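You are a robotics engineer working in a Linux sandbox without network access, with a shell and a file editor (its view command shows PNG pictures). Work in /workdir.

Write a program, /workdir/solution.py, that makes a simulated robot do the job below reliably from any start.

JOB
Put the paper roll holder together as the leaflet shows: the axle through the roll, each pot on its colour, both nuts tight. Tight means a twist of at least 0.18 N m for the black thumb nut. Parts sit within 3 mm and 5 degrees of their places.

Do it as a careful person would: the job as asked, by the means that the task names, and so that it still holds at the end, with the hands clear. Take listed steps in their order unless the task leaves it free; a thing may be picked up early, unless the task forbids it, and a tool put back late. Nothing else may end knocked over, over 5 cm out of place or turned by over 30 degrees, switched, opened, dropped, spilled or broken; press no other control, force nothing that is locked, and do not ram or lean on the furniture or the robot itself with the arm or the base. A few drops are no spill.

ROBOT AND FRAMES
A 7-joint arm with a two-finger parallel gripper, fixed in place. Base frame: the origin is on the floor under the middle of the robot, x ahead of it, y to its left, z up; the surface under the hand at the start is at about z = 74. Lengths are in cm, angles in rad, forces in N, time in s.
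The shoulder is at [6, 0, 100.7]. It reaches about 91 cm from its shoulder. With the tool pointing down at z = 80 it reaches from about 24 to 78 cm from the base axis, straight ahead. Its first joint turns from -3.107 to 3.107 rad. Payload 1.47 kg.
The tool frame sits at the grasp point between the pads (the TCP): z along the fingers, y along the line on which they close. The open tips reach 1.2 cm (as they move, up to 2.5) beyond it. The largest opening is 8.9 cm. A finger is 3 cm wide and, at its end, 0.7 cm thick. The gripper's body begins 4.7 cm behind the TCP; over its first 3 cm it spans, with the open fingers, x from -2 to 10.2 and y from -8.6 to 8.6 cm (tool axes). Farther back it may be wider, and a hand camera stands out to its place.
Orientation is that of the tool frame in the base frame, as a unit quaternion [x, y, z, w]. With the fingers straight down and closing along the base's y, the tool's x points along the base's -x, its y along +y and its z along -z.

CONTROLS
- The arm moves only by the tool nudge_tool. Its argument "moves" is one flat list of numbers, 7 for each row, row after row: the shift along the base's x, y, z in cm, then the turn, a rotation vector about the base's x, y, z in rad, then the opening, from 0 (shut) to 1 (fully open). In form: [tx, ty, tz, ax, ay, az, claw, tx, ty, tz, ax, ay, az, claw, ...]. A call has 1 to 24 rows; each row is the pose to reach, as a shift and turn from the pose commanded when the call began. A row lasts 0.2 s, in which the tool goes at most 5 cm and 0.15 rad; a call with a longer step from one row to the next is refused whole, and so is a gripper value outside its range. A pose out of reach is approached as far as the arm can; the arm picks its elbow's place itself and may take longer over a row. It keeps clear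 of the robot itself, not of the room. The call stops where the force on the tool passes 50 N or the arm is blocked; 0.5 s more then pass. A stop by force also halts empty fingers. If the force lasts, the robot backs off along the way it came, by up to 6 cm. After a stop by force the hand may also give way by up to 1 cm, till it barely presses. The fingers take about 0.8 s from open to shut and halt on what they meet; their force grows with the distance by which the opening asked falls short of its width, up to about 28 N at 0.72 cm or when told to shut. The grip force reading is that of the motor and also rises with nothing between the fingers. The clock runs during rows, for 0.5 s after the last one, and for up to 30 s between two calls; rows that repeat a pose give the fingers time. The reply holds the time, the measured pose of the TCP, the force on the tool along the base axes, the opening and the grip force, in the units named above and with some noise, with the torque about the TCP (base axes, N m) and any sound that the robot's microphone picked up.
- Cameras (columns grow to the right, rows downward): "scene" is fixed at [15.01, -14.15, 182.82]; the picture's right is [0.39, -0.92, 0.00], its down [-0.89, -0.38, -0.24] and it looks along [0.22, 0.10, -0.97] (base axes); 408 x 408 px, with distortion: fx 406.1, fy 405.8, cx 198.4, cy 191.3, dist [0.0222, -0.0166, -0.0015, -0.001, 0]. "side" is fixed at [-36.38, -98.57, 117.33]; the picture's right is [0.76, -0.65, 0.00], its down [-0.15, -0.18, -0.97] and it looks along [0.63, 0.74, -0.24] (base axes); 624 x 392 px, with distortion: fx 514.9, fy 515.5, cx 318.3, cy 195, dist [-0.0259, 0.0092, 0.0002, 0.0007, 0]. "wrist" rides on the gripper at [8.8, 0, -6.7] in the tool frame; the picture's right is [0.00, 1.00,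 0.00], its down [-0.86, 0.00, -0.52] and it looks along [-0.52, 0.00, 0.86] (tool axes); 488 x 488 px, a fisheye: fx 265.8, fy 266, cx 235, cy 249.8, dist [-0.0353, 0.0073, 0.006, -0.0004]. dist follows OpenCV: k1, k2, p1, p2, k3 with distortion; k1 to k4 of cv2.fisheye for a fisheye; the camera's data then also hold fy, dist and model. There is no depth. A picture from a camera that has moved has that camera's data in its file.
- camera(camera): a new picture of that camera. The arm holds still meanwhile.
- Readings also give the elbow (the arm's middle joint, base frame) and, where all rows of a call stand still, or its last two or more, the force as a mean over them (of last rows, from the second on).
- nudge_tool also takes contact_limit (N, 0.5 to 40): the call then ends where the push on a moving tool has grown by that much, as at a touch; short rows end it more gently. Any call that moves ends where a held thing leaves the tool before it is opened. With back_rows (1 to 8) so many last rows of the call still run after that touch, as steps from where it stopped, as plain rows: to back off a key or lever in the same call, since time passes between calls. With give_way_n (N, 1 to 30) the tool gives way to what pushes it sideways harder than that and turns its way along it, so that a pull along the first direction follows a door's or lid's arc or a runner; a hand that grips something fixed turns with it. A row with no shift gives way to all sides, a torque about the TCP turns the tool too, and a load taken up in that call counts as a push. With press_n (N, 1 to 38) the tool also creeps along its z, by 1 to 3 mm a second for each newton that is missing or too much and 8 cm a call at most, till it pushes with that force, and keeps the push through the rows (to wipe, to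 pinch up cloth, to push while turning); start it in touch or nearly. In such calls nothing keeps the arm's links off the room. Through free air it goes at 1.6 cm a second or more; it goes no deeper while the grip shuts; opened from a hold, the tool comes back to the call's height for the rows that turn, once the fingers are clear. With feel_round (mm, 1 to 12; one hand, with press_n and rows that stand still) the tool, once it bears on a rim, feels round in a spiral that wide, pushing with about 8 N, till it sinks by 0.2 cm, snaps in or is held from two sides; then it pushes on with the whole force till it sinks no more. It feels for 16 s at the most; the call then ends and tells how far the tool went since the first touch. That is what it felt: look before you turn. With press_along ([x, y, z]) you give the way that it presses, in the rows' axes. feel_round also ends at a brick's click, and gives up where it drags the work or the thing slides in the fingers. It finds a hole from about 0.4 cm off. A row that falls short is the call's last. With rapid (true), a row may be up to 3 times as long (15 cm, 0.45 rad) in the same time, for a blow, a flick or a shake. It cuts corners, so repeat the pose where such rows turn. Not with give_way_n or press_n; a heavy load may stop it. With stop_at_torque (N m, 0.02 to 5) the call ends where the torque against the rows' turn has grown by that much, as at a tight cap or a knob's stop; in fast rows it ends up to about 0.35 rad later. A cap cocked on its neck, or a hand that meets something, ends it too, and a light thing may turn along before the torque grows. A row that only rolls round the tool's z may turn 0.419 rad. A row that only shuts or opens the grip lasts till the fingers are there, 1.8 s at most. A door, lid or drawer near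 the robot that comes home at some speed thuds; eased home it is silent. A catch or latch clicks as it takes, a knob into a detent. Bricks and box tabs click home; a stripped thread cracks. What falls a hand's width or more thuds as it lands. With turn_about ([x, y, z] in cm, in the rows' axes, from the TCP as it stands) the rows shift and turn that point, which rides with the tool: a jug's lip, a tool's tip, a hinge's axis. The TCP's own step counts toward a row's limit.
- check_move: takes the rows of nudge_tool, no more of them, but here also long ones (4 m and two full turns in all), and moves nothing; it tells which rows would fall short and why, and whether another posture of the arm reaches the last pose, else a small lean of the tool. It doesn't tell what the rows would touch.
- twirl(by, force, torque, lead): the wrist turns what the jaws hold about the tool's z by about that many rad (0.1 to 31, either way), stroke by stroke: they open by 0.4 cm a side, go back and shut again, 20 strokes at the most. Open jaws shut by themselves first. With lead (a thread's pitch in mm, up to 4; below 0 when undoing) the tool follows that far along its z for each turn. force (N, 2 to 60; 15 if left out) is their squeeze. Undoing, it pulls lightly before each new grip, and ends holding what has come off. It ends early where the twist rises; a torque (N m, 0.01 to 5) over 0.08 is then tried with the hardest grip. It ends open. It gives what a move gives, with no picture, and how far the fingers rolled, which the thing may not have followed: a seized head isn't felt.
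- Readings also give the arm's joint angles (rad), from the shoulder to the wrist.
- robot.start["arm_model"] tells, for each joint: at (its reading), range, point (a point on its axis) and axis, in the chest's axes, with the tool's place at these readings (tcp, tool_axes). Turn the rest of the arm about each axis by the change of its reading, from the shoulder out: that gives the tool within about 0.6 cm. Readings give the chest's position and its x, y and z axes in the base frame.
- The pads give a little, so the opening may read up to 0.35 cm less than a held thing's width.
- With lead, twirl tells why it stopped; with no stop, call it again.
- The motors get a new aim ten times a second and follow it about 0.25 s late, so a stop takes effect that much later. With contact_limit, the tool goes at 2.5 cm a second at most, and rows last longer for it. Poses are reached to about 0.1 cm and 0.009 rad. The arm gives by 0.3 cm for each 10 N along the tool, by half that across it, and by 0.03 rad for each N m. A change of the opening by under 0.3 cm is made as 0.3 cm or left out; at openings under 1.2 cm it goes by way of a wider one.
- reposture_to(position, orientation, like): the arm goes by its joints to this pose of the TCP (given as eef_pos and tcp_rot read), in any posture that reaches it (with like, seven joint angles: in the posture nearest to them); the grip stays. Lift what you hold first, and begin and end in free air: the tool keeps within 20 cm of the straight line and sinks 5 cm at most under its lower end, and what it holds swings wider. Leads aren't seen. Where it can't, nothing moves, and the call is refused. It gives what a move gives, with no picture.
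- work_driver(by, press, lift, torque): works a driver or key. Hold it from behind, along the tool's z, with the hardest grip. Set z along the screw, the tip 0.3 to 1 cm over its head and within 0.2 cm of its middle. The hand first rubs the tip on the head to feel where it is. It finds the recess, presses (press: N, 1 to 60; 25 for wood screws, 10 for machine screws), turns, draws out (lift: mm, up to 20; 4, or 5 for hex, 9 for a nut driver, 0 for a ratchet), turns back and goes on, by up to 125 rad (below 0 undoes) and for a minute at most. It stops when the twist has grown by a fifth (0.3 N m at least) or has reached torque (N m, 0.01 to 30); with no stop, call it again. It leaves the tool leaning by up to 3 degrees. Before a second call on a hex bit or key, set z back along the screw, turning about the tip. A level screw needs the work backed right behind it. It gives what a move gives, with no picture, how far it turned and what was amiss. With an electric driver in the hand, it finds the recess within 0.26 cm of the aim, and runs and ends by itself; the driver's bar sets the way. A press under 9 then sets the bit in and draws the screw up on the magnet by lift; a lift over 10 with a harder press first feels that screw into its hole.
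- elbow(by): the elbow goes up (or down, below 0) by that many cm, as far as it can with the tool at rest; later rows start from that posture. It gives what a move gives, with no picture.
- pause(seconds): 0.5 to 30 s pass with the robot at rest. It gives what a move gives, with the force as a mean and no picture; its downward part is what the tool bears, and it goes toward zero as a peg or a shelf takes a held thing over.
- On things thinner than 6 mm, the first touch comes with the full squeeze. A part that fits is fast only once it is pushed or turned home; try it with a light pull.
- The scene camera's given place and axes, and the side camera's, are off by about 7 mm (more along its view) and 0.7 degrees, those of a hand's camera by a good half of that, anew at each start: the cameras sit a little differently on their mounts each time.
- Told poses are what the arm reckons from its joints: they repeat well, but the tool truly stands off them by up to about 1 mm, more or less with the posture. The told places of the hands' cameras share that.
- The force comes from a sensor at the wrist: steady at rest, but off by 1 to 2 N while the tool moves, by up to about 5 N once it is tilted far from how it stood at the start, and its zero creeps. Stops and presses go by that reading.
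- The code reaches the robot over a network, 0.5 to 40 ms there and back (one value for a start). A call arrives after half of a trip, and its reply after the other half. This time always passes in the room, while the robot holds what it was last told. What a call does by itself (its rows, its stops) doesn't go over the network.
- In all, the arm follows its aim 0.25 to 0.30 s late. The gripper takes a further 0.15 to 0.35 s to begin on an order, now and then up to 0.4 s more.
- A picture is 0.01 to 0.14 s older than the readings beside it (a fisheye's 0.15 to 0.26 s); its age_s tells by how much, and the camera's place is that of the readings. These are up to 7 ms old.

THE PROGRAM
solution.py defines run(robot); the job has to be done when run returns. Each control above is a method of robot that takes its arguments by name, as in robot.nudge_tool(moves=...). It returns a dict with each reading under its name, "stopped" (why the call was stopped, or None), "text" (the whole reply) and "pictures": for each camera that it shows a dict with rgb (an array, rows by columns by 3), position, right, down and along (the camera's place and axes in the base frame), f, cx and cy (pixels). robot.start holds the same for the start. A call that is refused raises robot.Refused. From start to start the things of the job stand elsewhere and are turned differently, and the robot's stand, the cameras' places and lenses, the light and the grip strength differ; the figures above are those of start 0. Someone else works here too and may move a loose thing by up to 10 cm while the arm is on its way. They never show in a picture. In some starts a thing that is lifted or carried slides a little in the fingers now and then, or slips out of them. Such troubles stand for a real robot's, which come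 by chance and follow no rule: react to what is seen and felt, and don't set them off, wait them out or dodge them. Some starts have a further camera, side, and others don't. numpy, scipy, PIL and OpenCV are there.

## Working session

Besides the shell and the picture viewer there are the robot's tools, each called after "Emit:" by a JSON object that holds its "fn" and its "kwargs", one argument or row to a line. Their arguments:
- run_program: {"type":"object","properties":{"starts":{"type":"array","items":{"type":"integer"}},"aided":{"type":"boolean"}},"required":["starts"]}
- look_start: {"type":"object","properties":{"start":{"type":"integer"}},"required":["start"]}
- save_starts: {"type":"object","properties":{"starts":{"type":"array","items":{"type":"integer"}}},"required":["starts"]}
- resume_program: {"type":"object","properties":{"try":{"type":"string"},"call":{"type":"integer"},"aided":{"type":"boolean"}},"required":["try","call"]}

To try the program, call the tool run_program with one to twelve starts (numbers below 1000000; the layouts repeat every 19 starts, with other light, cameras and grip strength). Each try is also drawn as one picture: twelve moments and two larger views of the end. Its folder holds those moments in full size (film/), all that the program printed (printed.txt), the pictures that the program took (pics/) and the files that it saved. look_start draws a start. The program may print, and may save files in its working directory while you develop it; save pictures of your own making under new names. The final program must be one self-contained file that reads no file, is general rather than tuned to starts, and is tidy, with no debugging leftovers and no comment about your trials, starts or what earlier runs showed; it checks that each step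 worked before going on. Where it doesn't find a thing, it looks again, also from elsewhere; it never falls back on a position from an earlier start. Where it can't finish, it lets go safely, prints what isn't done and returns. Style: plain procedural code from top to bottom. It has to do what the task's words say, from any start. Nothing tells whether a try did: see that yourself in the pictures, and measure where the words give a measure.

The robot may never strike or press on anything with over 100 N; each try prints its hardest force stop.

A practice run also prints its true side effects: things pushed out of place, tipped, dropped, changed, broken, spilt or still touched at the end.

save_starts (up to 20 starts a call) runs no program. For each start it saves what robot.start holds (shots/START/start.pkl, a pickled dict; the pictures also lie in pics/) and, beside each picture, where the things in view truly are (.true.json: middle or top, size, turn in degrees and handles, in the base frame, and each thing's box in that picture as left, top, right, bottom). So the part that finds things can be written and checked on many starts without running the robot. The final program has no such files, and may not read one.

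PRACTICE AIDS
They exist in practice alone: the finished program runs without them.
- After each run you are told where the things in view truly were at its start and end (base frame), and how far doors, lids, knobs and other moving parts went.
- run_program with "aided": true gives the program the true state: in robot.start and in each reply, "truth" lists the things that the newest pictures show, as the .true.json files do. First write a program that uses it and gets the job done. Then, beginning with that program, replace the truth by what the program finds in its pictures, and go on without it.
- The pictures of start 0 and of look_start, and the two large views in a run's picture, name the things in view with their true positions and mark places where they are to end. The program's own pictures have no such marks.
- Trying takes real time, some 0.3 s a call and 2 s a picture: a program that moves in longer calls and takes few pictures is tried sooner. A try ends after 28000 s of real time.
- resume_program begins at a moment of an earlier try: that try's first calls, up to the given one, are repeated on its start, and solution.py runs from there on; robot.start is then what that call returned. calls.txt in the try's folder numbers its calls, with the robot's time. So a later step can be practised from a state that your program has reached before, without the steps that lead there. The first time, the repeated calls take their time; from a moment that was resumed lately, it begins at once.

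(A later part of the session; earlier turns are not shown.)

```bash
cd /workdir; for d in runs/022_*; do echo "== $d"; grep -v '^   \. ' $d/log.txt | awk '/ pick /{p=$0} /DROP|slipped out/{print p; print $0; w=1; n=$0} w&&/measure/&&!/measure base/{c++}' | cut -c1-110; done | grep -B1 -E 'slipped|==' | grep -v '^--' | grep -v DROP | head -60; grep -v '^   \. ' runs/022_start127/log.txt | awk '/STEP .* cheek/{f=1} /STEP roll/{f=0} f' | cut -c1-170 | head -50
```

```text
== runs/022_start114
== runs/022_start117
[842 t1370 c376] pick first nut 2.76 [0.  0.  2.1] [ 28.64 -18.73  78.56] hd-44 lean0
[857 t1389 c377] PRINT Setback: the first nut slipped out of the fingers
== runs/022_start118
== runs/022_start119
== runs/022_start122
[57 t126 c146] pick yellow pot 5.0 [ 0.  -0.   1.1] [ 54.37 -34.46  79.69] hd-32 lean0
[80 t165 c147] PRINT Setback: the yellow pot slipped out of the fingers
[314 t507 c230] pick green pot 5.0 [-0.87  0.    1.3 ] [56.07  8.27 79.68] hd36 lean60
[336 t549 c232] PRINT Setback: the green pot slipped out of the fingers
[608 t928 c321] pick first cheek 1.6 [-0. -0.  1.] [ 52.63 -14.27  79.89] hd-6 lean0
[620 t962 c322] PRINT Setback: the first cheek slipped out of the fingers
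[947 t1468 c433] pick second nut 2.76 [1.1  0.   1.95] [ 29.62 -10.23  77.31] hd-15 lean0
[973 t1502 c433] PRINT Setback: the second nut slipped out of the fingers
== runs/022_start123
== runs/022_start124
== runs/022_start125
[248 t379 c133] pick red pot 5.0 [-0.69 -0.    1.5 ] [28.1  37.93 79.75] hd73 lean30
[268 t403 c135] PRINT Setback: the red pot slipped out of the fingers
[1071 t1595 c433] pick first nut 2.76 [0.  0.  2.1] [54.82  2.56 78.58] hd10 lean0
[1087 t1618 c433] PRINT Setback: the first nut slipped out of the fingers
== runs/022_start127
== runs/022_start128
== runs/022_start129
== runs/022_start130
[386 t579 c142] ==== STEP first cheek
[394 t596 c142]  recheck base True [42.21  1.99 76.33] yaw-96.9 tilt0.1 ERR[ 0.01 -0.01  0.23] y-97.0 t0
[394 t596 c150] measure first cheek True 0.77 [ 41.66 -21.98  78.97] yaw-90.5 tilt0.1 ERR[ 0.06 -0.08  0.07] y-90.0 t0
[394 t596 c150] pick first cheek 1.6 [-0. -0.  1.] [ 41.65 -21.98  79.97] hd-1 lean0
[406 t617 c151]  regauge first cheek [-0.02  0.05  0.93] ERR[-0.03 -0.08  0.13] y-91.0 t0
[421 t630 c151]  regauge first cheek [0.01 0.04 0.88] ERR[-0.05  0.01  0.18] y-97.0 t0
[421 t630 c151]  recheck base True [42.2   2.05 76.33] yaw-96.8 tilt0.1 ERR[-0.    0.05  0.23] y-97.0 t0
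[422 t631 c151] brought first cheek [43.61 14.01 79.98] hd-7 lean0
[424 t635 c151] lower short 1.37
[425 t652 c151] sink True
[425 t652 c151] release
[427 t656 c151] ==== STEP first cheek
[434 t663 c152]  recheck base True [42.12  1.83 76.33] yaw-96.4 tilt0.2 ERR[0.02 0.03 0.23] y-96.0 t0
[434 t663 c153] measure first cheek True 0.84 [43.44 13.75 79.24] yaw-96.2 tilt0.0 ERR[0.04 0.05 0.14] y-96.0 t0
[434 t663 c153] DONE first cheek
[434 t663 c153] ==== STEP second cheek
[441 t674 c153]  recheck base True [42.11  1.81 76.33] yaw-96.4 tilt0.2 ERR[0.01 0.01 0.23] y-96.0 t0
[441 t674 c161] measure second cheek True 0.74 [ 52.68 -21.88  78.96] yaw-89.3 tilt0.0 ERR[0.08 0.02 0.06] y-90.0 t0
[441 t674 c161] pick second cheek 1.6 [ 0. -0.  1.] [ 52.68 -21.88  79.96] hd-179 lean0
[454 t698 c161]  regauge second cheek [-0.01  0.02  0.94] ERR[0.06 0.07 0.13] y-89.0 t0
[467 t712 c163]   slid? 0.34 0.49
[467 t712 c163]  regauge second cheek [ 0. -0.  1.] ERR[-1.34  1.43  3.72] y83.0 t71
[467 t712 c163]  recheck base True [41.62  1.81 76.33] yaw-95.3 tilt0.2 ERR[-0.18 -1.59  0.23] y-95.0 t0
[468 t714 c163] brought second cheek [ 40.53 -10.13  80.16] hd-5 lean0
[469 t716 c163] lower short 3.31
[470 t717 c163] sink False
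[473 t719 c164]   slid? 0.33 0.52
[473 t719 c164]  regauge second cheek [ 0. -0.  1.] ERR[-1.35  1.61  3.94] y85.0 t71
[473 t719 c164]  recheck base True [41.61  1.77 76.33] yaw-95.2 tilt0.2 ERR[-0.19 -1.63  0.23] y-95.0 t0
[474 t721 c164] brought second cheek [ 40.54 -10.17  80.16] hd-5 lean0
[475 t723 c164] lower short 2.72
[476 t724 c164] sink False
[479 t726 c166]  regauge second cheek [ 0. -0.  1.] ERR[-1.34  1.72  4.27] y85.0 t72
[479 t726 c166]  recheck base True [41.62  1.78 76.33] yaw-95.1 tilt0.2 ERR[-0.18 -1.72  0.23] y-95.0 t0
[480 t728 c166] brought second cheek [ 40.55 -10.17  80.16] hd-5 lean0
[481 t729 c166] lower short 3.52
[482 t730 c166] sink False
[482 t730 c166] PRINT Setback: the second cheek does not go into its seat
[482 t730 c166] free_hand
[494 t746 c167] measure base True 0.84 [41.76  3.44 76.32] yaw-95.2 tilt0.2 ERR[-0.04 -0.06  0.22] y-95.0 t0
[494 t746 c167] ==== STEP second cheek
[502 t758 c167]  recheck first nut False [ 31.69 -20.55  76.5 ] yaw130.2 tilt0.0 ERR[-0.21  1.25  0.1 ] y100.0 t0
[502 t758 c180] measure second cheek False 0.42 [ 44.33 -21.28  78.65] yaw60.7 tilt0.3
[521 t820 c207]  recheck base True [41.78  3.44 76.32] yaw-95.1 tilt0.1 ERR[-0.02 -0.06  0.22] y-95.0 t0
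[521 t820 c217] measure second cheek True 0.86 [ 44.85 -16.04  75.84] yaw86.9 tilt89.3 ERR[-0.05  0.06  0.04] y90.0 t90
[521 t820 c217] rearrange second cheek
[521 t820 c236] PRINT Setback: there is no room to take hold of the second cheek
[521 t820 c236] free_hand
[530 t860 c236] measure base True 0.97 [41.75  3.45 76.32] yaw-95.1 tilt0.1 ERR[-0.05 -0.05  0.22] y-95.0 t0
[530 t860 c236] ==== STEP second cheek
```

```bash
cd /workdir && wc -l src/*.py && cat mk.sh && cat src/s1_base.py src/s2_arm.py
```

```text
    34 src/c1.py
    26 src/drops.py
    79 src/hooks.py
     8 src/m2.py
    31 src/m3.py
    19 src/m4.py
    12 src/m5.py
    56 src/mech.py
    51 src/mlib.py
   337 src/s1_base.py
   195 src/s2_arm.py
   304 src/s3_vision.py
   241 src/s4_find.py
   192 src/s5_look.py
   270 src/s6_handle.py
   334 src/s7_job.py
    23 src/x1.py
  2212 total
#!/bin/bash
cd /workdir
cat src/s[1-9]_*.py src/hooks.py $EXTRA > solution.py
if [ -n "$1" ]; then python3 - "$1" <<'PY' >> solution.py
import sys,pickle,base64
b=base64.b64encode(open(sys.argv[1],'rb').read()).decode()
print('''import base64
_S=pickle.loads(base64.b64decode(%r))
def survey():
    places.update(_S['places']); held.update(_S['held']); state.update(_S['state']); state['aim']=tool_pose()
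'''%b)
PY
fi
python3 -c "import ast;ast.parse(open('solution.py').read())"
"""Puts the paper roll holder together: pots, cheeks, roll on its axle, guide bar, thumb nuts.

Lengths are in cm, angles in rad, and a pose is a 4 x 4 matrix in the robot's base frame.
Each thing has a small model. It is found by its colour in the hand camera's pictures and
then measured by fitting the model's edges to the edges in the pictures.
"""
from contextlib import suppress
from functools import lru_cache
from itertools import islice, product

import cv2
import numpy as np
from scipy.spatial import ConvexHull
from scipy.spatial.transform import Rotation

X, Y, Z = np.eye(3)
PI = np.pi

# The kit. Places on the base are counted from the middle of its top.
BASE_THICK, BOARD_THICK = 2.3, 1.8
RECESS_X = {"red": -10.5, "yellow": -3.5, "green": 3.5, "blue": 10.5}
RECESS_Y, RECESS_DEPTH = 7.6, 1.0
SLOT_X, SLOT_DEPTH, BOARD_SLOT_DEPTH = 12.0, 1.5, 1.2
STUD_X, STUD_Y, STUD_HEIGHT, WASHER = 12.6, -8.8, 2.0, 0.08
POT_RADIUS, POT_HEIGHT = 2.5, 5.6
CHEEK_THICK, CHEEK_WIDTH, CHEEK_HEIGHT, NOTCH_DEPTH = 1.6, 5.6, 8.6, 3.0
ROLL_RADIUS, CORE_RADIUS, ROLL_LENGTH = 2.8, 1.0, 21.0
AXLE_RADIUS, AXLE_LENGTH = 0.8, 23.8
BAR_LENGTH, BAR_WIDTH, BAR_THICK = 28.0, 2.2, 1.0
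NUT_RADIUS, NUT_HEIGHT, NUT_PITCH, NUT_TRAVEL = 1.38, 1.3, 0.1, 0.6

POTS = [colour + " pot" for colour in RECESS_X]
CHEEKS = ["first cheek", "second cheek"]
NUTS = ["first nut", "second nut"]
SUPPORTS = ["base", "roll board", "parts board"]
PAINTS = ["red", "yellow", "green", "blue", "teal", "wood", "white", "dark", "edge"]

# The robot, and the table's height until it has been measured.
TABLE = 74.0
FULL_OPENING = 8.9
TIP_GIVE = 0.07
SHOULDER = np.array([6.0, 0.0, 100.7])
CAMERA_POST = np.array([-8.3, 17.5])
WRIST_BEHIND = 24.7

state = {}      # the robot, its last reading, the pose and opening last asked for, and so on
places = {}     # name -> pose of each thing that is known and not in the hand
held = {}       # name -> pose in the tool frame of what the hand carries


class Stuck(Exception):
    """A step cannot go on."""


# ---------------------------------------------------------------- poses

def shift(x=0.0, y=0.0, z=0.0):
    pose = np.eye(4)
    pose[:3, 3] = x, y, z
    return pose


def turn(vector):
    """The pose that turns by a rotation vector."""
    pose = np.eye(4)
    pose[:3, :3] = cv2.Rodrigues(np.array(vector, float))[0]
    return pose


def turn_of(pose):
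    return Rotation.from_matrix(pose[:3, :3]).as_rotvec()


def moved(pose, step, spin=(0, 0, 0)):
    """The pose shifted, and turned about its own origin, in the axes of its parent frame."""
    result = turn(spin) @ pose
    result[:3, 3] = pose[:3, 3] + step
    return result


def between(start, end, share):
    return moved(start, share * (end - start)[:3, 3], share * turn_of(end @ inverse(start)))


def inverse(pose):
    return np.linalg.inv(pose)


def carry(pose, points):
    return np.asarray(points, float) @ pose[:3, :3].T + pose[:3, 3]


def length(vectors):
    return np.linalg.norm(vectors, axis=-1)


def unit(vectors):
    return vectors / (length(vectors)[..., None] + 1e-12)


def wrap(angle):
    return (angle + PI) % (2 * PI) - PI


def heading(vector):
    return np.arctan2(vector[1], vector[0])


def bearing(pose):
    return heading(pose[:3, 3] - SHOULDER)


def gap(one, other):
    return length((one - other)[:3, 3])


def tool_down(yaw, tilt=0.0):
    """Fingers down with the camera towards yaw; a tilt swings the fingers that way too."""
    return turn(yaw * Z) @ turn(PI * X) @ turn(tilt * Y)


# ---------------------------------------------------------------- models
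# An edge sample is a row: point, tangent, the normals of its two faces, sort, paint.
# A sharp edge shows wherever one of its faces does, a round one only in the outline,
# and a rough one serves only to bring the model near. A mouth must be darker inside.

ROUGH, ROUND, SHARP, MOUTH = range(4)


def circle(radius, x=0.0, y=0.0, corners=36):
    angles = np.arange(corners) * 2 * PI / corners
    return np.c_[x + radius * np.cos(angles), y + radius * np.sin(angles)]


def rectangle(along, across, x=0.0, y=0.0):
    return np.array([(-1, -1), (1, -1), (1, 1), (-1, 1)]) * (along / 2, across / 2) + (x, y)


def edge(start, end, one, other, spacing, sort=SHARP, paint=None):
    start, end = np.array(start, float), np.array(end, float)
    count = max(1, round(length(end - start) / spacing))
    points = start + (np.arange(count)[:, None] + 0.5) / count * (end - start)
    rest = np.r_[unit(end - start), one, other, sort, PAINTS.index(paint) if paint else -1]
    return np.c_[points, np.tile(rest, (count, 1))]


def sides(profile):
    """Start, end and outward normal of each side of an anticlockwise profile."""
    ends = np.roll(profile, -1, axis=0)
    return [(a, b, unit(np.array([b[1] - a[1], a[0] - b[0], 0]))) for a, b in zip(profile, ends)]


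def rim(profile, z, spacing, up=1.0, inward=0.0, sort=SHARP):
    """The rim of an opening in a flat face, seen from the side that up and inward point to."""
    return np.vstack([edge((*a, z), (*b, z), up * Z - inward * out, up * Z - inward * out, spacing, sort)
                      for a, b, out in sides(profile)])


def patch(profile, z, paint):
    """The outline of a flat patch of paint."""
    return np.vstack([edge((*a, z), (*b, z), Z + 0.1 * out, 0.1 * out - Z, 1.0, ROUGH, paint)
                      for a, b, out in sides(profile)])


def placed(edges, frame):
    directions = edges[:, 3:12].reshape(-1, 3) @ frame[:3, :3].T
    return np.c_[carry(frame, edges[:, :3]), directions.reshape(-1, 9), edges[:, 12:]]


def planes_of(corners):
    return np.unique(ConvexHull(corners).equations.round(4), axis=0)


def prism(profile, low, high, paint, spacing, frame=np.eye(4), more=()):
    """The model of a convex prism along z, with further edges, all turned by frame."""
    walls = sides(profile)
    edges, sort = list(more), SHARP if len(walls) < 9 else ROUND
    for (a, b, out), before in zip(walls, walls[-1:] + walls):
        edges.append(edge((*a, high), (*b, high), Z, out, spacing, SHARP, paint))
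        edges.append(edge((*a, low), (*b, low), -Z, out, spacing, SHARP, paint))
        edges.append(edge((*a, low), (*a, high), before[2], out, spacing, sort, paint))
    edges = placed(np.vstack(edges), frame)
    corners = carry(frame, [(*corner, z) for corner in profile for z in (low, high)])
    cloud = np.vstack([corners, edges[:, :3]])
    cloud = cloud[np.unique((cloud / 0.6).round(), axis=0, return_index=True)[1]]
    return {"edges": edges, "solids": [planes_of(corners)], "corners": corners, "cloud": cloud,
            "paint": paint, "radius": length(corners).max()}


def cylinder(radius, height, chamfers, paint, spacing, frame=np.eye(4), more=()):
    """The model of a cylinder along z with a chamfer at each end, of which only the outline counts."""
    walls, more = sides(circle(1.0, corners=48 if radius > 1 else 24)), list(more)
    for (side, chamfer), (a, b, out) in product(zip((-1, 1), chamfers), walls):
        slope = unit(out + side * Z)
        for size, back, face in ((radius, chamfer, out), (radius - chamfer, 0, side * Z)):
            z = side * (height / 2 - back)
            more.append(edge((*size * a, z), (*size * b, z), slope, face, spacing, ROUND, paint))
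    model = prism(circle(radius, corners=len(walls)), -height / 2, height / 2, paint, spacing, frame, more)
    model["edges"] = model["edges"][model["edges"][:, 12] != SHARP]
    return model


def base_model():
    more = []
    for colour, x in RECESS_X.items():
        disc = circle(2.19, x, RECESS_Y)
        more += [rim(circle(2.55, x, RECESS_Y), 0, 0.5), patch(disc, -0.9, colour),
                 rim(disc, -0.9, 0.5, 0.2, 0.9)]
    for side in (-1, 1):
        more += [rim(rectangle(1.63, 5.63, side * SLOT_X), 0, 0.35),
                 rim(circle(0.92, side * STUD_X, STUD_Y, 24), WASHER, 0.5)]
    model = prism(rectangle(32, 23), -BASE_THICK, 0, "wood", 0.9, more=more)
    model["edges"][model["edges"][:, 2] < -1.1, 12] = ROUGH
    for side in (-1, 1):
        stud = prism(circle(0.3, side * STUD_X, STUD_Y, 8), 0, STUD_HEIGHT, None, 1.0)
        model["solids"] += stud["solids"]
    return model


def cheek_model():
    """Its notch opens upwards and to +x. The short edges count thrice, as they tell its height in the fingers."""
    top, face, back = CHEEK_HEIGHT / 2, CHEEK_THICK / 2, -0.15
    half = [(CHEEK_WIDTH / 2, -top), (CHEEK_WIDTH / 2, top - 0.8), (2.2, top)]
    profile = np.array(half + [(-y, z) for y, z in half[::-1]])
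    model = prism(profile, -face, face, "teal", 0.3, turn(2 * PI / 3 * unit(X + Y + Z)))
    x, y, z = model["edges"][:, :3].T
    floor = top - NOTCH_DEPTH
    notch = [edge((back, -1.2, top), (back, 1.2, top), Z, Z, 0.15),
             edge((face, -0.84, floor), (face, 0.84, floor), X, X, 0.2)]
    for side in (-1, 1):
        notch += [edge((back, side * 1.2, top), (face, side * 1.2, top), Z, Z, 0.15),
                  edge((face, side * 0.84, floor), (face, side * 0.84, top - 0.85), X, X, 0.2)]
    short = model["edges"][abs(model["edges"][:, 3]) > 0.9]
    model["edges"] = np.vstack([model["edges"][~((x > 0) & (abs(y) < 1.3) & (z > 0))], short, short] + notch)
    return model


def make_models():
    mouth = [rim(circle(2.2, corners=80), POT_HEIGHT / 2, 0.5, sort=MOUTH)]
    core = [rim(circle(CORE_RADIUS)[::side], side * ROLL_LENGTH / 2, 0.5, side, sort=MOUTH) for side in (-1, 1)]
    holes = [rim(circle(0.36, x, 0, 16), side * BAR_THICK / 2, 0.5, side)
             for x in (-STUD_X, STUD_X) for side in (-1, 1)]
    bore = [rim(circle(0.35, corners=12)[::side], side * NUT_HEIGHT / 2, 0.5, side, sort=MOUTH) for side in (-1, 1)]
    board = prism(rectangle(30, 25), -BOARD_THICK, 0, "wood", 1.0)
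    wedge = np.array([(-9.65, 0), (9.65, 0), (0, 26.5)])
    models = {
        "base": base_model(), "roll board": board, "parts board": board,
        "leaflet": prism(wedge, -21, 21, "white", 1.0, turn(PI / 2 * X)),
        "roll": prism(circle(ROLL_RADIUS, corners=48), -ROLL_LENGTH / 2, ROLL_LENGTH / 2, "white", 0.5,
                      turn(PI / 2 * Y), core),
        "axle": cylinder(AXLE_RADIUS, AXLE_LENGTH, (0.2, 0.2), "wood", 0.3, turn(PI / 2 * Y)),
        "bar": prism(rectangle(BAR_LENGTH, BAR_WIDTH), -BAR_THICK / 2, BAR_THICK / 2, "teal", 0.4, more=holes),
    }
    front = models["leaflet"]["edges"][models["leaflet"]["edges"][:, 0] < 0.01]
    models["leaflet"].update(edges=front, cloud=front[:, :3])
    for colour in RECESS_X:
        models[colour + " pot"] = cylinder(POT_RADIUS, POT_HEIGHT, (0.2, 0.03), colour, 0.3, more=mouth)
    for cheek, nut in zip(CHEEKS, NUTS):
        models[cheek] = cheek_model()
        models[nut] = cylinder(NUT_RADIUS, NUT_HEIGHT, (0.1, 0.1), "dark", 0.2, more=bore)
    return models


MODELS = make_models()


def kind_of(name):
    return name.split()[-1]


def round_axis(name):
    return {"pot": Z, "nut": Z, "roll": X, "axle": X}.get(kind_of(name))


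@lru_cache(maxsize=None)
def symmetries(name):
    """The turns that leave a thing as it was; those about a round thing's axis come in steps."""
    halves = [0 * X] + {"roll": [Z], "axle": [Z], "bar": [X, Y, Z]}.get(kind_of(name), [])
    spins = [0 * X] if round_axis(name) is None else [step * PI / 12 * round_axis(name) for step in range(24)]
    return np.array([turn(PI * half) @ turn(spin) for half in halves for spin in spins])


def tip_reach(opening):
    """How far the finger tips reach beyond the TCP at an opening."""
    return np.sqrt(5.5 ** 2 - (3.5465 - (FULL_OPENING - opening) / 2) ** 2) - 3.004


@lru_cache(maxsize=None)
def hand_parts(opening):
    """Surface points of the hand's convex parts in the tool frame; the finger blades come first."""
    inner, tip = opening / 2, tip_reach(opening)
    elbow = max(inner + 4.2, 6.3)
    finger = [((-1.5, 1.5, inner, inner + 0.7, tip), (-1.5, 1.5, inner, inner + 1.3, tip - 3.9), 0.5),
              ((-1.5, 1.5, inner, inner + 1.6, tip - 3.9), (-1.5, 1.5, inner, inner + 3.3, tip - 5.8), 0.9),
              ((-1.5, 1.5, inner, inner + 3.3, tip - 5.8), (-1.5, 1.5, 1.0, elbow, -6.5), 1.2),
              ((-1.5, 1.5, 1.0, elbow, -6.5), (-1.5, 1.5, 1.0, elbow, -8.5), 1.5)]
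    body = [((-2.7, 2.7, -5.3, 5.3, -4.7), (-3.75, 3.75, -4.5, 4.5, -15.0), 1.4),
            ((7.2, 10.2, -1.7, 1.7, -5.3), (7.2, 11.8, -1.7, 1.7, -8.2), 1.0),
            ((3.0, 11.8, -1.7, 1.7, -8.2), (3.0, 11.0, -1.7, 1.7, -12.0), 1.8),
            ((-5.6, -3.0, -2.0, 2.0, -7.5), (-5.6, -3.0, -2.0, 2.0, -12.5), 1.8),
            ((-4.0, 4.0, -4.0, 4.0, -15.0), (-4.5, 4.5, -4.5, 4.5, -29.0), 3.0)]
    parts = []
    for (front, back, spacing), side in list(product(finger, (1, -1))) + list(product(body, (1,))):
        sizes = (front[1] - front[0], back[3] - back[2], front[4] - back[4])
        grid = np.array(list(product(*[np.linspace(0, 1, 2 + int(abs(size) / spacing)) for size in sizes])))
        a, b, c = grid[((grid == 0) | (grid == 1)).any(axis=1)].T
        x0, x1, y0, y1, z = (np.array(front) + c[:, None] * (np.array(back) - front)).T
        parts.append(np.c_[x0 + a * (x1 - x0), side * (y0 + b * (y1 - y0)), z])
    return parts


def hand_cloud(opening):
    return np.vstack(hand_parts(round(opening, 1)))


def distance_to(name, pose, points):
    """Distance of each point from a thing; below zero inside it, and rather too small than too great."""
    local = carry(inverse(pose), points)
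    corners = MODELS[name]["corners"]
    rough = np.maximum(local - corners.max(axis=0), corners.min(axis=0) - local).max(axis=1)
    near = rough < 4
    if near.any():
        rough[near] = np.min([(local[near] @ planes[:, :3].T + planes[:, 3]).max(axis=1)
                              for planes in MODELS[name]["solids"]], axis=0)
    return rough


def clearance(points, but=()):
    """The least distance from the points to the table and the known things; the leaflet counts as nearer."""
    least = points[:, 2].min() - state["table"]
    low = points[points[:, 2] < state["table"] + 16]
    for name, pose in places.items():
        if name == "leaflet":
            least = min(least, distance_to(name, pose, points).min() - 0.7)
        elif name not in but and len(low):
            least = min(least, distance_to(name, pose, low).min())
    return least


# ---------------------------------------------------------------- the arm

def arm_at(joints):
    """Each joint's place and axis, and the tool's pose, at these joint angles."""
    model, chain = state["arm"], state["chest"]
    points, axes = [], []
    for point, axis, angle, start in zip(model["point"], model["axis"], joints, model["at"]):
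        points.append(chain[:3, :3] @ point + chain[:3, 3])
        axes.append(chain[:3, :3] @ axis)
        joint = turn(np.multiply(axis, angle - start))
        joint[:3, 3] = point - joint[:3, :3] @ point
        chain = chain @ joint
    tool = shift(*model["tcp"])
    tool[:3, :3] = np.transpose(model["tool_axes"])
    return np.array(points), np.array(axes), chain @ tool


def solve_arm(pose, joints):
    """Joint angles near the given ones, with the same third one, that give a tool pose; or None."""
    joints = np.array(joints, float)
    for _ in range(30):
        points, axes, tool = arm_at(joints)
        error = np.r_[(pose - tool)[:3, 3] / 30, turn_of(pose @ inverse(tool))]
        if abs(error).max() < 1e-3:
            return joints
        jacobian = np.vstack([np.cross(axes, tool[:3, 3] - points).T / 30, axes.T])
        jacobian[:, 2] = 0
        step = np.linalg.solve(jacobian.T @ jacobian + 1e-3 * np.eye(7), jacobian.T @ error)
        joints += step * min(1, 0.5 / abs(step).max())
    return None


def within_reach(pose):
    wrist = carry(pose, -WRIST_BEHIND * Z)
    return 21 < length(wrist - SHOULDER) < 71 and length((wrist - SHOULDER)[:2]) > 17


def posture_for(pose):
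    """Joint angles for a tool pose, elbow up, off the joints' ends and the camera's post; or None."""
    if not within_reach(pose):
        return None
    spare = np.array([0.15, 0.15, 0.15, 0.04, 0.15, 0.15, 0.2])
    low, high = np.transpose(state["arm"]["range"]) + (spare, -spare)
    first = bearing(pose @ shift(z=-WRIST_BEHIND))
    for swivel in (0.0, -0.4, 0.4, -0.8, 0.8):
        joints = solve_arm(pose, [first, 0.2, swivel, 1.6, 0.0, 1.2, first - heading(pose[:3, 1]) - PI / 2])
        if joints is None:
            return None
        joints[6] = wrap(joints[6])
        if length(arm_at(joints)[0][3, :2] - CAMERA_POST) > 13:
            return joints if (joints > low).all() and (joints < high).all() else None
    return None


def tool_pose():
    """The tool's pose as last measured."""
    pose = shift(*state["reading"]["eef_pos"])
    pose[:3, :3] = Rotation.from_quat(state["reading"]["tcp_rot"]).as_matrix()
    return pose


def command(control, aim, **arguments):
    """Runs one of the robot's controls; aim is where it should leave the tool, if that is known."""
    reading = getattr(state["robot"], control)(**arguments)
    state["reading"] = reading
    state["aim"] = tool_pose()
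    if aim is not None and not reading["stopped"] and gap(aim, state["aim"]) < 0.6:
        state["aim"] = aim
    if held and "left the tool" in (reading["stopped"] or ""):
        state["reading"] = state["robot"].pause(seconds=1.0)
        raise Stuck("the %s slipped out of the fingers" % next(iter(held)))
    return reading["stopped"]


def follow(poses, **options):
    """Sends one row for each tool pose; gives why the robot stopped, or None."""
    start, rows = state["aim"], []
    for pose in poses:
        rows += [*(pose - start)[:3, 3], *turn_of(pose @ inverse(start)), state["opening"] / FULL_OPENING]
    return command("nudge_tool", poses[-1], moves=[float(value) for value in rows], **options)


def move(pose, step=3.0, **options):
    """Moves the tool in a straight line, step cm a row; gives why the robot stopped, or None."""
    start = state["aim"]
    count = int(max(gap(pose, start) / step, length(turn_of(pose @ inverse(start))) / 0.12)) + 1
    poses = [between(start, pose, (row + 1) / count) for row in range(count)]
    for first in range(0, count, 24):
        stopped = follow(poses[first:first + 24], **options)
        if stopped:
            return stopped
    return None


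def move_by(step, rate=3.0, **options):
    return move(moved(state["aim"], step), rate, **options)


def set_opening(opening):
    """Opens or shuts the fingers; gives the opening that they then have."""
    state["opening"] = float(np.clip(opening, 0, FULL_OPENING))
    follow([state["aim"]] * 2)
    return state["reading"]["opening"]


def room_at(pose, but=()):
    """Clearance of the hand and its load with the tool at a pose."""
    clouds = [hand_cloud(state["reading"]["opening"])]
    clouds += [carry(grip, MODELS[name]["cloud"]) for name, grip in held.items()]
    return clearance(carry(pose, np.vstack(clouds)), but)


def room_along(start, end):
    """Clearance along a straight move, which may be as tight as it likes next to its start."""
    count = int(gap(start, end) / 1.5) + 1
    allowed = max(0.0, 1.5 - room_at(start))
    return min(room_at(between(start, end, share)) + allowed for share in np.linspace(0, 1, count + 1)[1:])


def lifted(pose, height, pull):
    """The pose raised until hand and load are height above the table, and drawn in towards the robot."""
    clouds = [hand_cloud(state["reading"]["opening"])]
    clouds += [carry(grip, MODELS[name]["cloud"]) for name, grip in held.items()]
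    rise = max(0.0, state["table"] + height - carry(pose, np.vstack(clouds))[:, 2].min())
    outward = (pose[:3, 3] - SHOULDER) * (1, 1, 0)
    return moved(pose, rise * Z - unit(outward) * min(pull, max(0.0, length(outward) - 38)))


def way_up(pose, height, pull):
    """The upper end of a free straight way up from a pose, and the joints there; None if there is none."""
    for aside in (0 * X, X, -X, Y, -Y) if height > 12 else (0 * X,):
        via = moved(lifted(pose, height, pull), 4 * aside)
        if room_at(via) > 1.4 and room_along(pose, via) > 1.2:
            joints = solve_arm(via, state["reading"]["joint angles"]) if pose is state["aim"] else posture_for(via)
            return None if joints is None else (via, joints)
    return None


def find_way(goal):
    """The lowest free way to a pose: up, across by the joints, and down. None if there is none."""
    heights = (5, 7, 9, 11, 14, 19, 30) if held else (12, 19, 30)
    ways = sorted(product(heights, (0, 8, 16, 28), (0, 8, 16, 28)), key=lambda way: way[0] + 0.3 * (way[1] + way[2]))
    legs = {}
    for height, *pulls in ways:
        for end, (pose, pull) in enumerate(zip((state["aim"], goal), pulls)):
            if (end, height, pull) not in legs:
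                legs[end, height, pull] = way_up(pose, height, pull)
        first, last = legs[0, height, pulls[0]], legs[1, height, pulls[1]]
        if first and last:
            count = int(abs((last[1] - first[1]) * (3, 3, 2, 3, 1, 1, 0.8)).max() / 0.1) + 2
            if all(room_at(arm_at(joints)[2]) > 1.4 for joints in np.linspace(first[1], last[1], count)):
                return first, last
    return None


def swing(pose, joints):
    """Goes to a pose by the joints, or straight if the robot refuses that."""
    try:
        return command("reposture_to", pose, position=pose[:3, 3].tolist(), like=joints.tolist(),
                       orientation=Rotation.from_matrix(pose[:3, :3]).as_quat().tolist())
    except state["robot"].Refused:
        return move(pose)


def travel(goal):
    """Takes the tool to a pose in free air; tells whether it got there.

    A load goes slowly and in short stretches, so that it is not flung far if it slips.
    """
    way = find_way(goal)
    if way is None:
        return False
    (start, first), (end, last) = way
    step, stretch = (1.5, 0.07) if held else (3.0, 0.55)
    if gap(start, state["aim"]) > 0.3 and move(start, step):
        return False
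    count = int(abs((last - first) * (1, 1, 1, 1, 0.5, 0.5, 0.2)).max() / stretch) + 1
    for joints in np.linspace(first, last, count + 1)[1:-1]:
        if swing(arm_at(joints)[2], joints):
            return False
    if swing(end, last) or (gap(end, goal) > 0.01 and move(goal, step)):
        return False
    return gap(tool_pose(), goal) < 0.6


def begin(robot):
    chest = shift(*robot.start["chest position"])
    chest[:3, :3] = np.transpose(robot.start["chest axes"])
    state.update(robot=robot, reading=robot.start, arm=robot.start["arm_model"], chest=chest,
                 opening=FULL_OPENING, table=TABLE, mount=np.eye(4), calibrated=False, casts=[],
                 mounted=[], holes=[], misses=[], homes={}, threaded=False, hangs=0, tight=[])
    state["aim"] = tool_pose()
    state["eye"] = inverse(tool_pose()) @ camera_pose(robot.start["pictures"]["wrist"])
```

```bash
cd /workdir && cat src/s7_job.py
```

```text
# ---------------------------------------------------------------- the steps of the leaflet
# Each step looks at how its part lies, does the next thing that is needed, and tells
# whether it found the part finished.

# How far above its seat a part is brought, and how deep its seat is from there.
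WAYS_IN = {"pot": (0, RECESS_DEPTH), "cheek": (0, SLOT_DEPTH), "roll": (0, NOTCH_DEPTH + 0.4),
           "bar": (0.65, STUD_HEIGHT - WASHER - 0.65), "nut": (NUT_TRAVEL, 0.32)}
SAG = CORE_RADIUS - AXLE_RADIUS


def seats(name):
    """The free places on the base where a part belongs."""
    kind = kind_of(name)
    axle = CHEEK_HEIGHT - SLOT_DEPTH - NOTCH_DEPTH + AXLE_RADIUS
    poses = {
        "pot": [shift(x, RECESS_Y, POT_HEIGHT / 2 - RECESS_DEPTH) for colour, x in RECESS_X.items() if colour in name],
        "cheek": [turn(half * Z) @ shift(-SLOT_X, 0, CHEEK_HEIGHT / 2 - SLOT_DEPTH) for half in (0, PI)],
        "axle": [shift(z=axle)],
        "roll": [shift(z=axle - SAG)],
        "bar": [shift(0, STUD_Y, WASHER + BAR_THICK / 2)],
        "nut": [shift(x, STUD_Y, WASHER + BAR_THICK + NUT_HEIGHT / 2) for x in (-STUD_X, STUD_X)],
    }.get(kind, [])
    twins = [places[other] for other in state["mounted"] if kind_of(other) == kind]
    return [pose for pose in poses if all(gap(places["base"] @ pose, twin) > 2 for twin in twins)]


def goals_for(name):
    above, depth = WAYS_IN[kind_of(name)]
    return [(moved(seat, above * Z), (depth + 2.5) * Z) for seat in seats(name)]


def seat_under(name, within=(0.3, 0.3, 0.3)):
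    """The seat in which a part sits, true within so much along the base's axes; None if it sits in none."""
    pose = inverse(places["base"]) @ places[name]
    for seat in seats(name):
        twist = min(length(turn_of(inverse(seat @ way) @ pose)) for way in symmetries(name))
        if twist < 0.16 and length((pose - seat)[:3, 3] / within) < 1:
            return seat
    return None


def take(name, anchor, goals, choices):
    """Picks a part up in a grip that suits a goal. If there is none, it only lays it down better and tells so."""
    ends = goals_on(anchor, goals)
    way = plan(name, places[name], ends, choices)
    if way is None:
        rearrange(name, ends, choices)
    else:
        pick(name, *way[:3])
    return way is not None


def sink(tool):
    """Lowers the load into its seat and feels round for that if it bears too soon; else lifts it again."""
    hover, depth = state["aim"], WAYS_IN[kind_of(load())][1]
    first = lower(tool, depth)
    if min(0.3, 0.5 * depth) < first < depth + 1.2:
        follow([state["aim"]] * 3, press_n=12, feel_round=3, press_along=[0, 0, -1])
    last = tool_pose()[2, 3] - tool[2, 3]
    if holding() and (last < min(0.6 * depth, 1.0) or first - last > 0.75 * depth):
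        return True
    move_by((hover - state["aim"])[2, 3] * Z, 0.5)
    return False


def mount(name):
    """Sets a pot, a cheek or the bar into its seat."""
    locate(name)
    if seat_under(name) is not None:
        return True
    if take(name, "base", goals_for(name), grips(name)):
        if not any(sink(bring("base", goals_for(name))) for _ in range(3)):
            raise Stuck("the %s does not go into its seat" % name)
        release()
    return False


def axle_in(roll, views, reach):
    """The axle's pose in a roll, by the ends that stick out; None if none shows."""
    starts = [moved(roll @ shift(x), -SAG * Z) for x in np.arange(-reach, reach + 0.1, 0.3)]
    pose, _, merit = best_fit("axle", starts, views, (1, 0.1, 0.1, 0.001, 0.003, 0.003), 0, roll)
    return pose if merit > 2 else None


def axle_offset():
    """How far along the roll the axle's middle is from the roll's; infinite unless it lies in the core."""
    pose = inverse(places["roll"]) @ places["axle"]
    return pose[0, 3] if length(pose[1:3, 3]) < 0.7 and abs(pose[0, 0]) > 0.99 else np.inf


def find_axle():
    """Measures where the axle is, in the roll or outside it."""
    if "axle" not in places or state["threaded"]:
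        views = []
        for side in (-1, 1):
            views += look_at(carry(places["roll"], side * AXLE_LENGTH / 2 * X), 1, 18, ["axle"])
        recheck("roll", views)
        pose = axle_in(places["roll"], views, 12)
        if pose is not None:
            return set_place("axle", pose)
    state["threaded"] = False
    return locate("axle")


def feed_axle():
    """Leads the axle half way into the roll."""
    goals = [(turn(half * Z) @ shift(0.2 - ROLL_LENGTH / 2), -14.2 * np.cos(half) * X) for half in (0, PI)]
    if not take("axle", "roll", goals, grips("axle")):
        return False
    for y, z in ((0, 0), (0, 0.2), (0, -0.2), (0.2, 0), (-0.2, 0), (0, 0.4), (0, -0.4)):
        tool = bring("roll", goals)
        hover, roll = state["aim"], places["roll"]
        aside = roll[:3, :3] @ (0, y, z)
        stopped = move(moved(hover, aside)) or move(moved(between(hover, tool, 0.27), aside), 0.3, contact_limit=2.5)
        if not stopped and recheck("roll", [take_view()]) and gap(roll, places["roll"]) < 0.5:
            if not move(tool, 0.8, contact_limit=4):
                state["threaded"] = True
                release()
                return True
        if not holding():
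            break
        move(hover, 1.0)
    raise Stuck("the axle does not go into the roll")


def push_axle():
    """Pushes the axle to the middle of the roll with a corner of the shut fingers."""
    offset = axle_offset()
    end = places["roll"] @ turn((offset > 0) * PI * Z) @ shift(-AXLE_LENGTH / 2, 0, -SAG - 0.1)
    lead = -(abs(offset) + 1.5) * end[:3, 0]
    for lean, pitch, way in product((0, 0.3, -0.3, 0.6, -0.6), (0, 0.25, 0.5), (1, -1)):
        tool = end @ turn(lean * X) @ tool_down((way < 0) * PI, way * pitch) @ shift(-1.5 * way, 0, -tip_reach(0))
        if strain("axle", tool, 0, lead) < np.inf:
            set_opening(0)
            if travel(moved(tool, lead + 4 * Z)) and not move(moved(tool, lead), 0.5, contact_limit=5):
                move(tool, 0.5, contact_limit=5)
                move_by(0.6 * unit(lead))
                places["axle"] = moved(places["axle"], abs(offset) * end[:3, 0])
                state["threaded"] = True
                move_by(6 * Z)
                return
    raise Stuck("there is no way to push the axle in")


def hang_roll():
    """Lowers the held roll so that the axle's ends go into the cheeks, and slides it to the middle."""
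    for _ in range(3):
        tool = bring("base", goals_for("roll"))
        view = take_view()
        axle = axle_in(view["tool"] @ held["roll"], [view], 1.2)
        if axle is not None:
            held["axle"] = inverse(view["tool"]) @ axle
        offset = (inverse(places["base"]) @ tool @ held["axle"])[0, 3]
        if abs(offset) > 0.75:
            break
        aside = np.clip(offset, -0.5, 0.5) * places["base"][:3, 0]
        if not move_by(-aside) and sink(moved(tool, -aside)):
            move_by(SAG * Z)
            move_by(aside, 0.15, contact_limit=4)
            move_by(-SAG * Z, 0.1, contact_limit=3)
            state["hangs"] += 1
            return release()
    raise Stuck("the axle does not go into the cheeks")


def mount_roll(name):
    """Puts the axle through the roll and hangs both in the cheeks, the roll in the middle."""
    locate(name)
    if seat_under(name, (1.2, 0.35, 0.35)) is None:
        find_axle()
    else:
        set_place("axle", places["base"] @ seats("axle")[0])
        if abs(axle_offset()) < 0.1 + 0.15 * state["hangs"]:
            state["mounted"].append("axle")
            return True
    offset = abs(axle_offset())
    if offset < 0.55 or seat_under("axle") is not None:
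        if take(name, "base", goals_for(name), grips(name)):
            hang_roll()
    elif offset < ROLL_LENGTH / 2 + 1 or feed_axle():
        push_axle()
    return False


def free_turn(spot):
    """The tool's pose over a spot with the last joint at zero, and the widest free range of that joint."""
    tool = shift(*spot) @ tool_down(bearing(shift(*spot)))
    joints = posture_for(tool)
    if joints is None:
        raise Stuck("a stud is out of reach")
    tool = tool @ turn(-joints[6] * Z)
    hand = hand_cloud(2 * NUT_RADIUS + 2 * PLAY)
    widest, angles = [0.0], []
    for angle in np.linspace(-2.7, 2.7, 28):
        free = clearance(carry(tool @ turn(angle * Z), hand), NUTS + ["base", "bar"]) > 0.5
        angles = angles + [angle] if free else []
        widest = max(widest, angles, key=len)
    return tool, widest[0], widest[-1]


def roll_to(angle, **options):
    """Turns the tool about its own axis until the last joint has an angle; gives the turn and why it stopped."""
    start, before = state["aim"], state["reading"]["joint angles"][6]
    steps = np.linspace(0, angle - before, int(abs(angle - before) / 0.38) + 2)[1:]
    stopped = follow([start @ turn(step * Z) for step in steps], **options)
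    return state["reading"]["joint angles"][6] - before, stopped


def start_nut(name):
    """Sets the held nut on a stud and turns it until its thread holds against a light pull.

    The thread takes from one side only: a nut that slides down the stud is upside down.
    """
    goals = goals_for(name)
    which = best_hold(name, goals_on("base", goals), held[name], state["width"])[2] or 0
    loose = 0
    for _ in range(4):
        tool, first, last = free_turn(carry(places["base"] @ goals[which][0], 1.5 * Z))
        tool = bring("base", [goals[which]], (tool @ turn(first * Z))[:3, 0])
        if tool[2, 2] > -0.997 or abs(held[name][0, 3]) > 0.3:
            break
        hover, unloaded = state["aim"], state["reading"]["contact_force"][2]
        if sink(tool):
            roll_to(last, stop_at_torque=0.12)
            for _ in range(9):
                move_by(0.05 * Z)
                if state["reading"]["contact_force"][2] < unloaded - 2:
                    move_by(-0.08 * Z)
                    return set_place(name, state["aim"] @ held.pop(name))
            move_by((hover - state["aim"])[2, 3] * Z, 0.5)
            loose += 1
        if loose == 2 and holding():
            state["grip"] = held[name] = held[name] @ turn(PI * X)
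            raise Stuck("the %s is upside down" % name)
    raise Stuck("the %s does not catch the thread" % name)


def screw_down(name):
    """Runs the nut between the fingers down its stud, stroke by stroke, and tightens it."""
    _, first, last = free_turn(state["aim"][:3, 3] - NUT_TRAVEL * Z)
    turned, total, stopped = 0.0, 0.0, None
    while not stopped and total < 3 * PI * NUT_TRAVEL / NUT_PITCH:
        set_opening(2 * NUT_RADIUS + 2 * PLAY)
        move_by(-turned * NUT_PITCH / (2 * PI) * Z, contact_limit=3)
        if roll_to(first)[1] or set_opening(0) < NUT_RADIUS:
            break
        turned, stopped = roll_to(last, stop_at_torque=0.12)
        total += max(turned, 1)
    if total >= 3 * PI * NUT_TRAVEL / NUT_PITCH and not stopped:
        places[name] = places[name] @ turn(PI * X)
    for torque in (0.27, 0.22, 0.19) if stopped else ():
        set_opening(2 * NUT_RADIUS + 2 * PLAY)
        roll_to((first + last) / 2)
        command("twirl", None, by=1.2, lead=10 * NUT_PITCH, torque=torque)
        if "torque asked for" in state["reading"]["text"]:
            state["tight"].append(name)
            break
    set_opening(2 * NUT_RADIUS + 2 * PLAY)
    move_by(STAND_OFF * Z, 1.5)


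def mount_nut(name):
    """Screws a nut onto a stud until it is tight."""
    locate(name)
    if name in state["tight"] and seat_under(name) is not None:
        return True
    straight = grips(name)[:1]
    seat = seat_under(name, (0.5, 0.5, NUT_TRAVEL + 0.1))
    if seat is not None:
        height = straight[0][0][2, 3] + places[name][2, 3]
        tool, first, last = free_turn([*(places["base"] @ seat)[:2, 3], height])
        tool = tool @ turn((first + last) / 2 * Z)
        set_opening(2 * NUT_RADIUS + 2 * PLAY)
        if not travel(moved(tool, STAND_OFF * Z)) or move(tool, 0.5, contact_limit=5):
            raise Stuck("there is no way to the %s" % name)
    elif take(name, "base", goals_for(name), straight):
        start_nut(name)
    else:
        return False
    screw_down(name)
    return False


def work(names, step):
    """Repeats a step on each of some parts until it is finished; after a mishap the next part has its turn."""
    queue = [name for name in names if name not in state["mounted"]]
    queue.sort(key=lambda name: places[name][2, 2] if name in places else 2)
    for _ in range(10 + 5 * len(queue)):
        if not queue:
            return
        try:
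            if step(queue[0]):
                state["mounted"].append(queue.pop(0))
        except (Stuck, state["robot"].Refused) as trouble:
            print("Setback:", trouble)
            free_hand()
            locate("base")
            queue.append(queue.pop(0))
    if queue:
        raise Stuck("giving up on the " + " and the ".join(queue))


def inspect():
    """Looks the work over, and strikes from the mounted parts those that no longer show where they were."""
    views = look_at(places["base"][:3, 3], 3, 30)
    recheck("base", views)
    for name in [name for name in state["mounted"] if name != "axle"]:
        if best_fit(name, [places[name]], views, (0.1, 0.1, 0.1, 0.01, 0.01, 0.01), 0)[1] < 0.35:
            state["mounted"].remove(name)
    if "roll" not in state["mounted"]:
        state["mounted"].remove("axle")


def run(robot):
    begin(robot)
    parts = POTS + CHEEKS + ["axle", "roll", "bar"] + NUTS
    try:
        survey()
        for last in (False, True):
            work(POTS, mount)
            work(CHEEKS, mount)
            work(["roll"], mount_roll)
            work(["bar"], mount)
            work(NUTS, mount_nut)
            if not last:
                inspect()
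    except (Stuck, robot.Refused) as trouble:
        print("Stopped:", trouble)
        free_hand()
    move(lifted(state["aim"], 20, 8))
    missing = [name for name in parts if name not in state["mounted"]]
    print("Not done: " + ", ".join(missing) if missing else "The paper roll holder is put together.")
```

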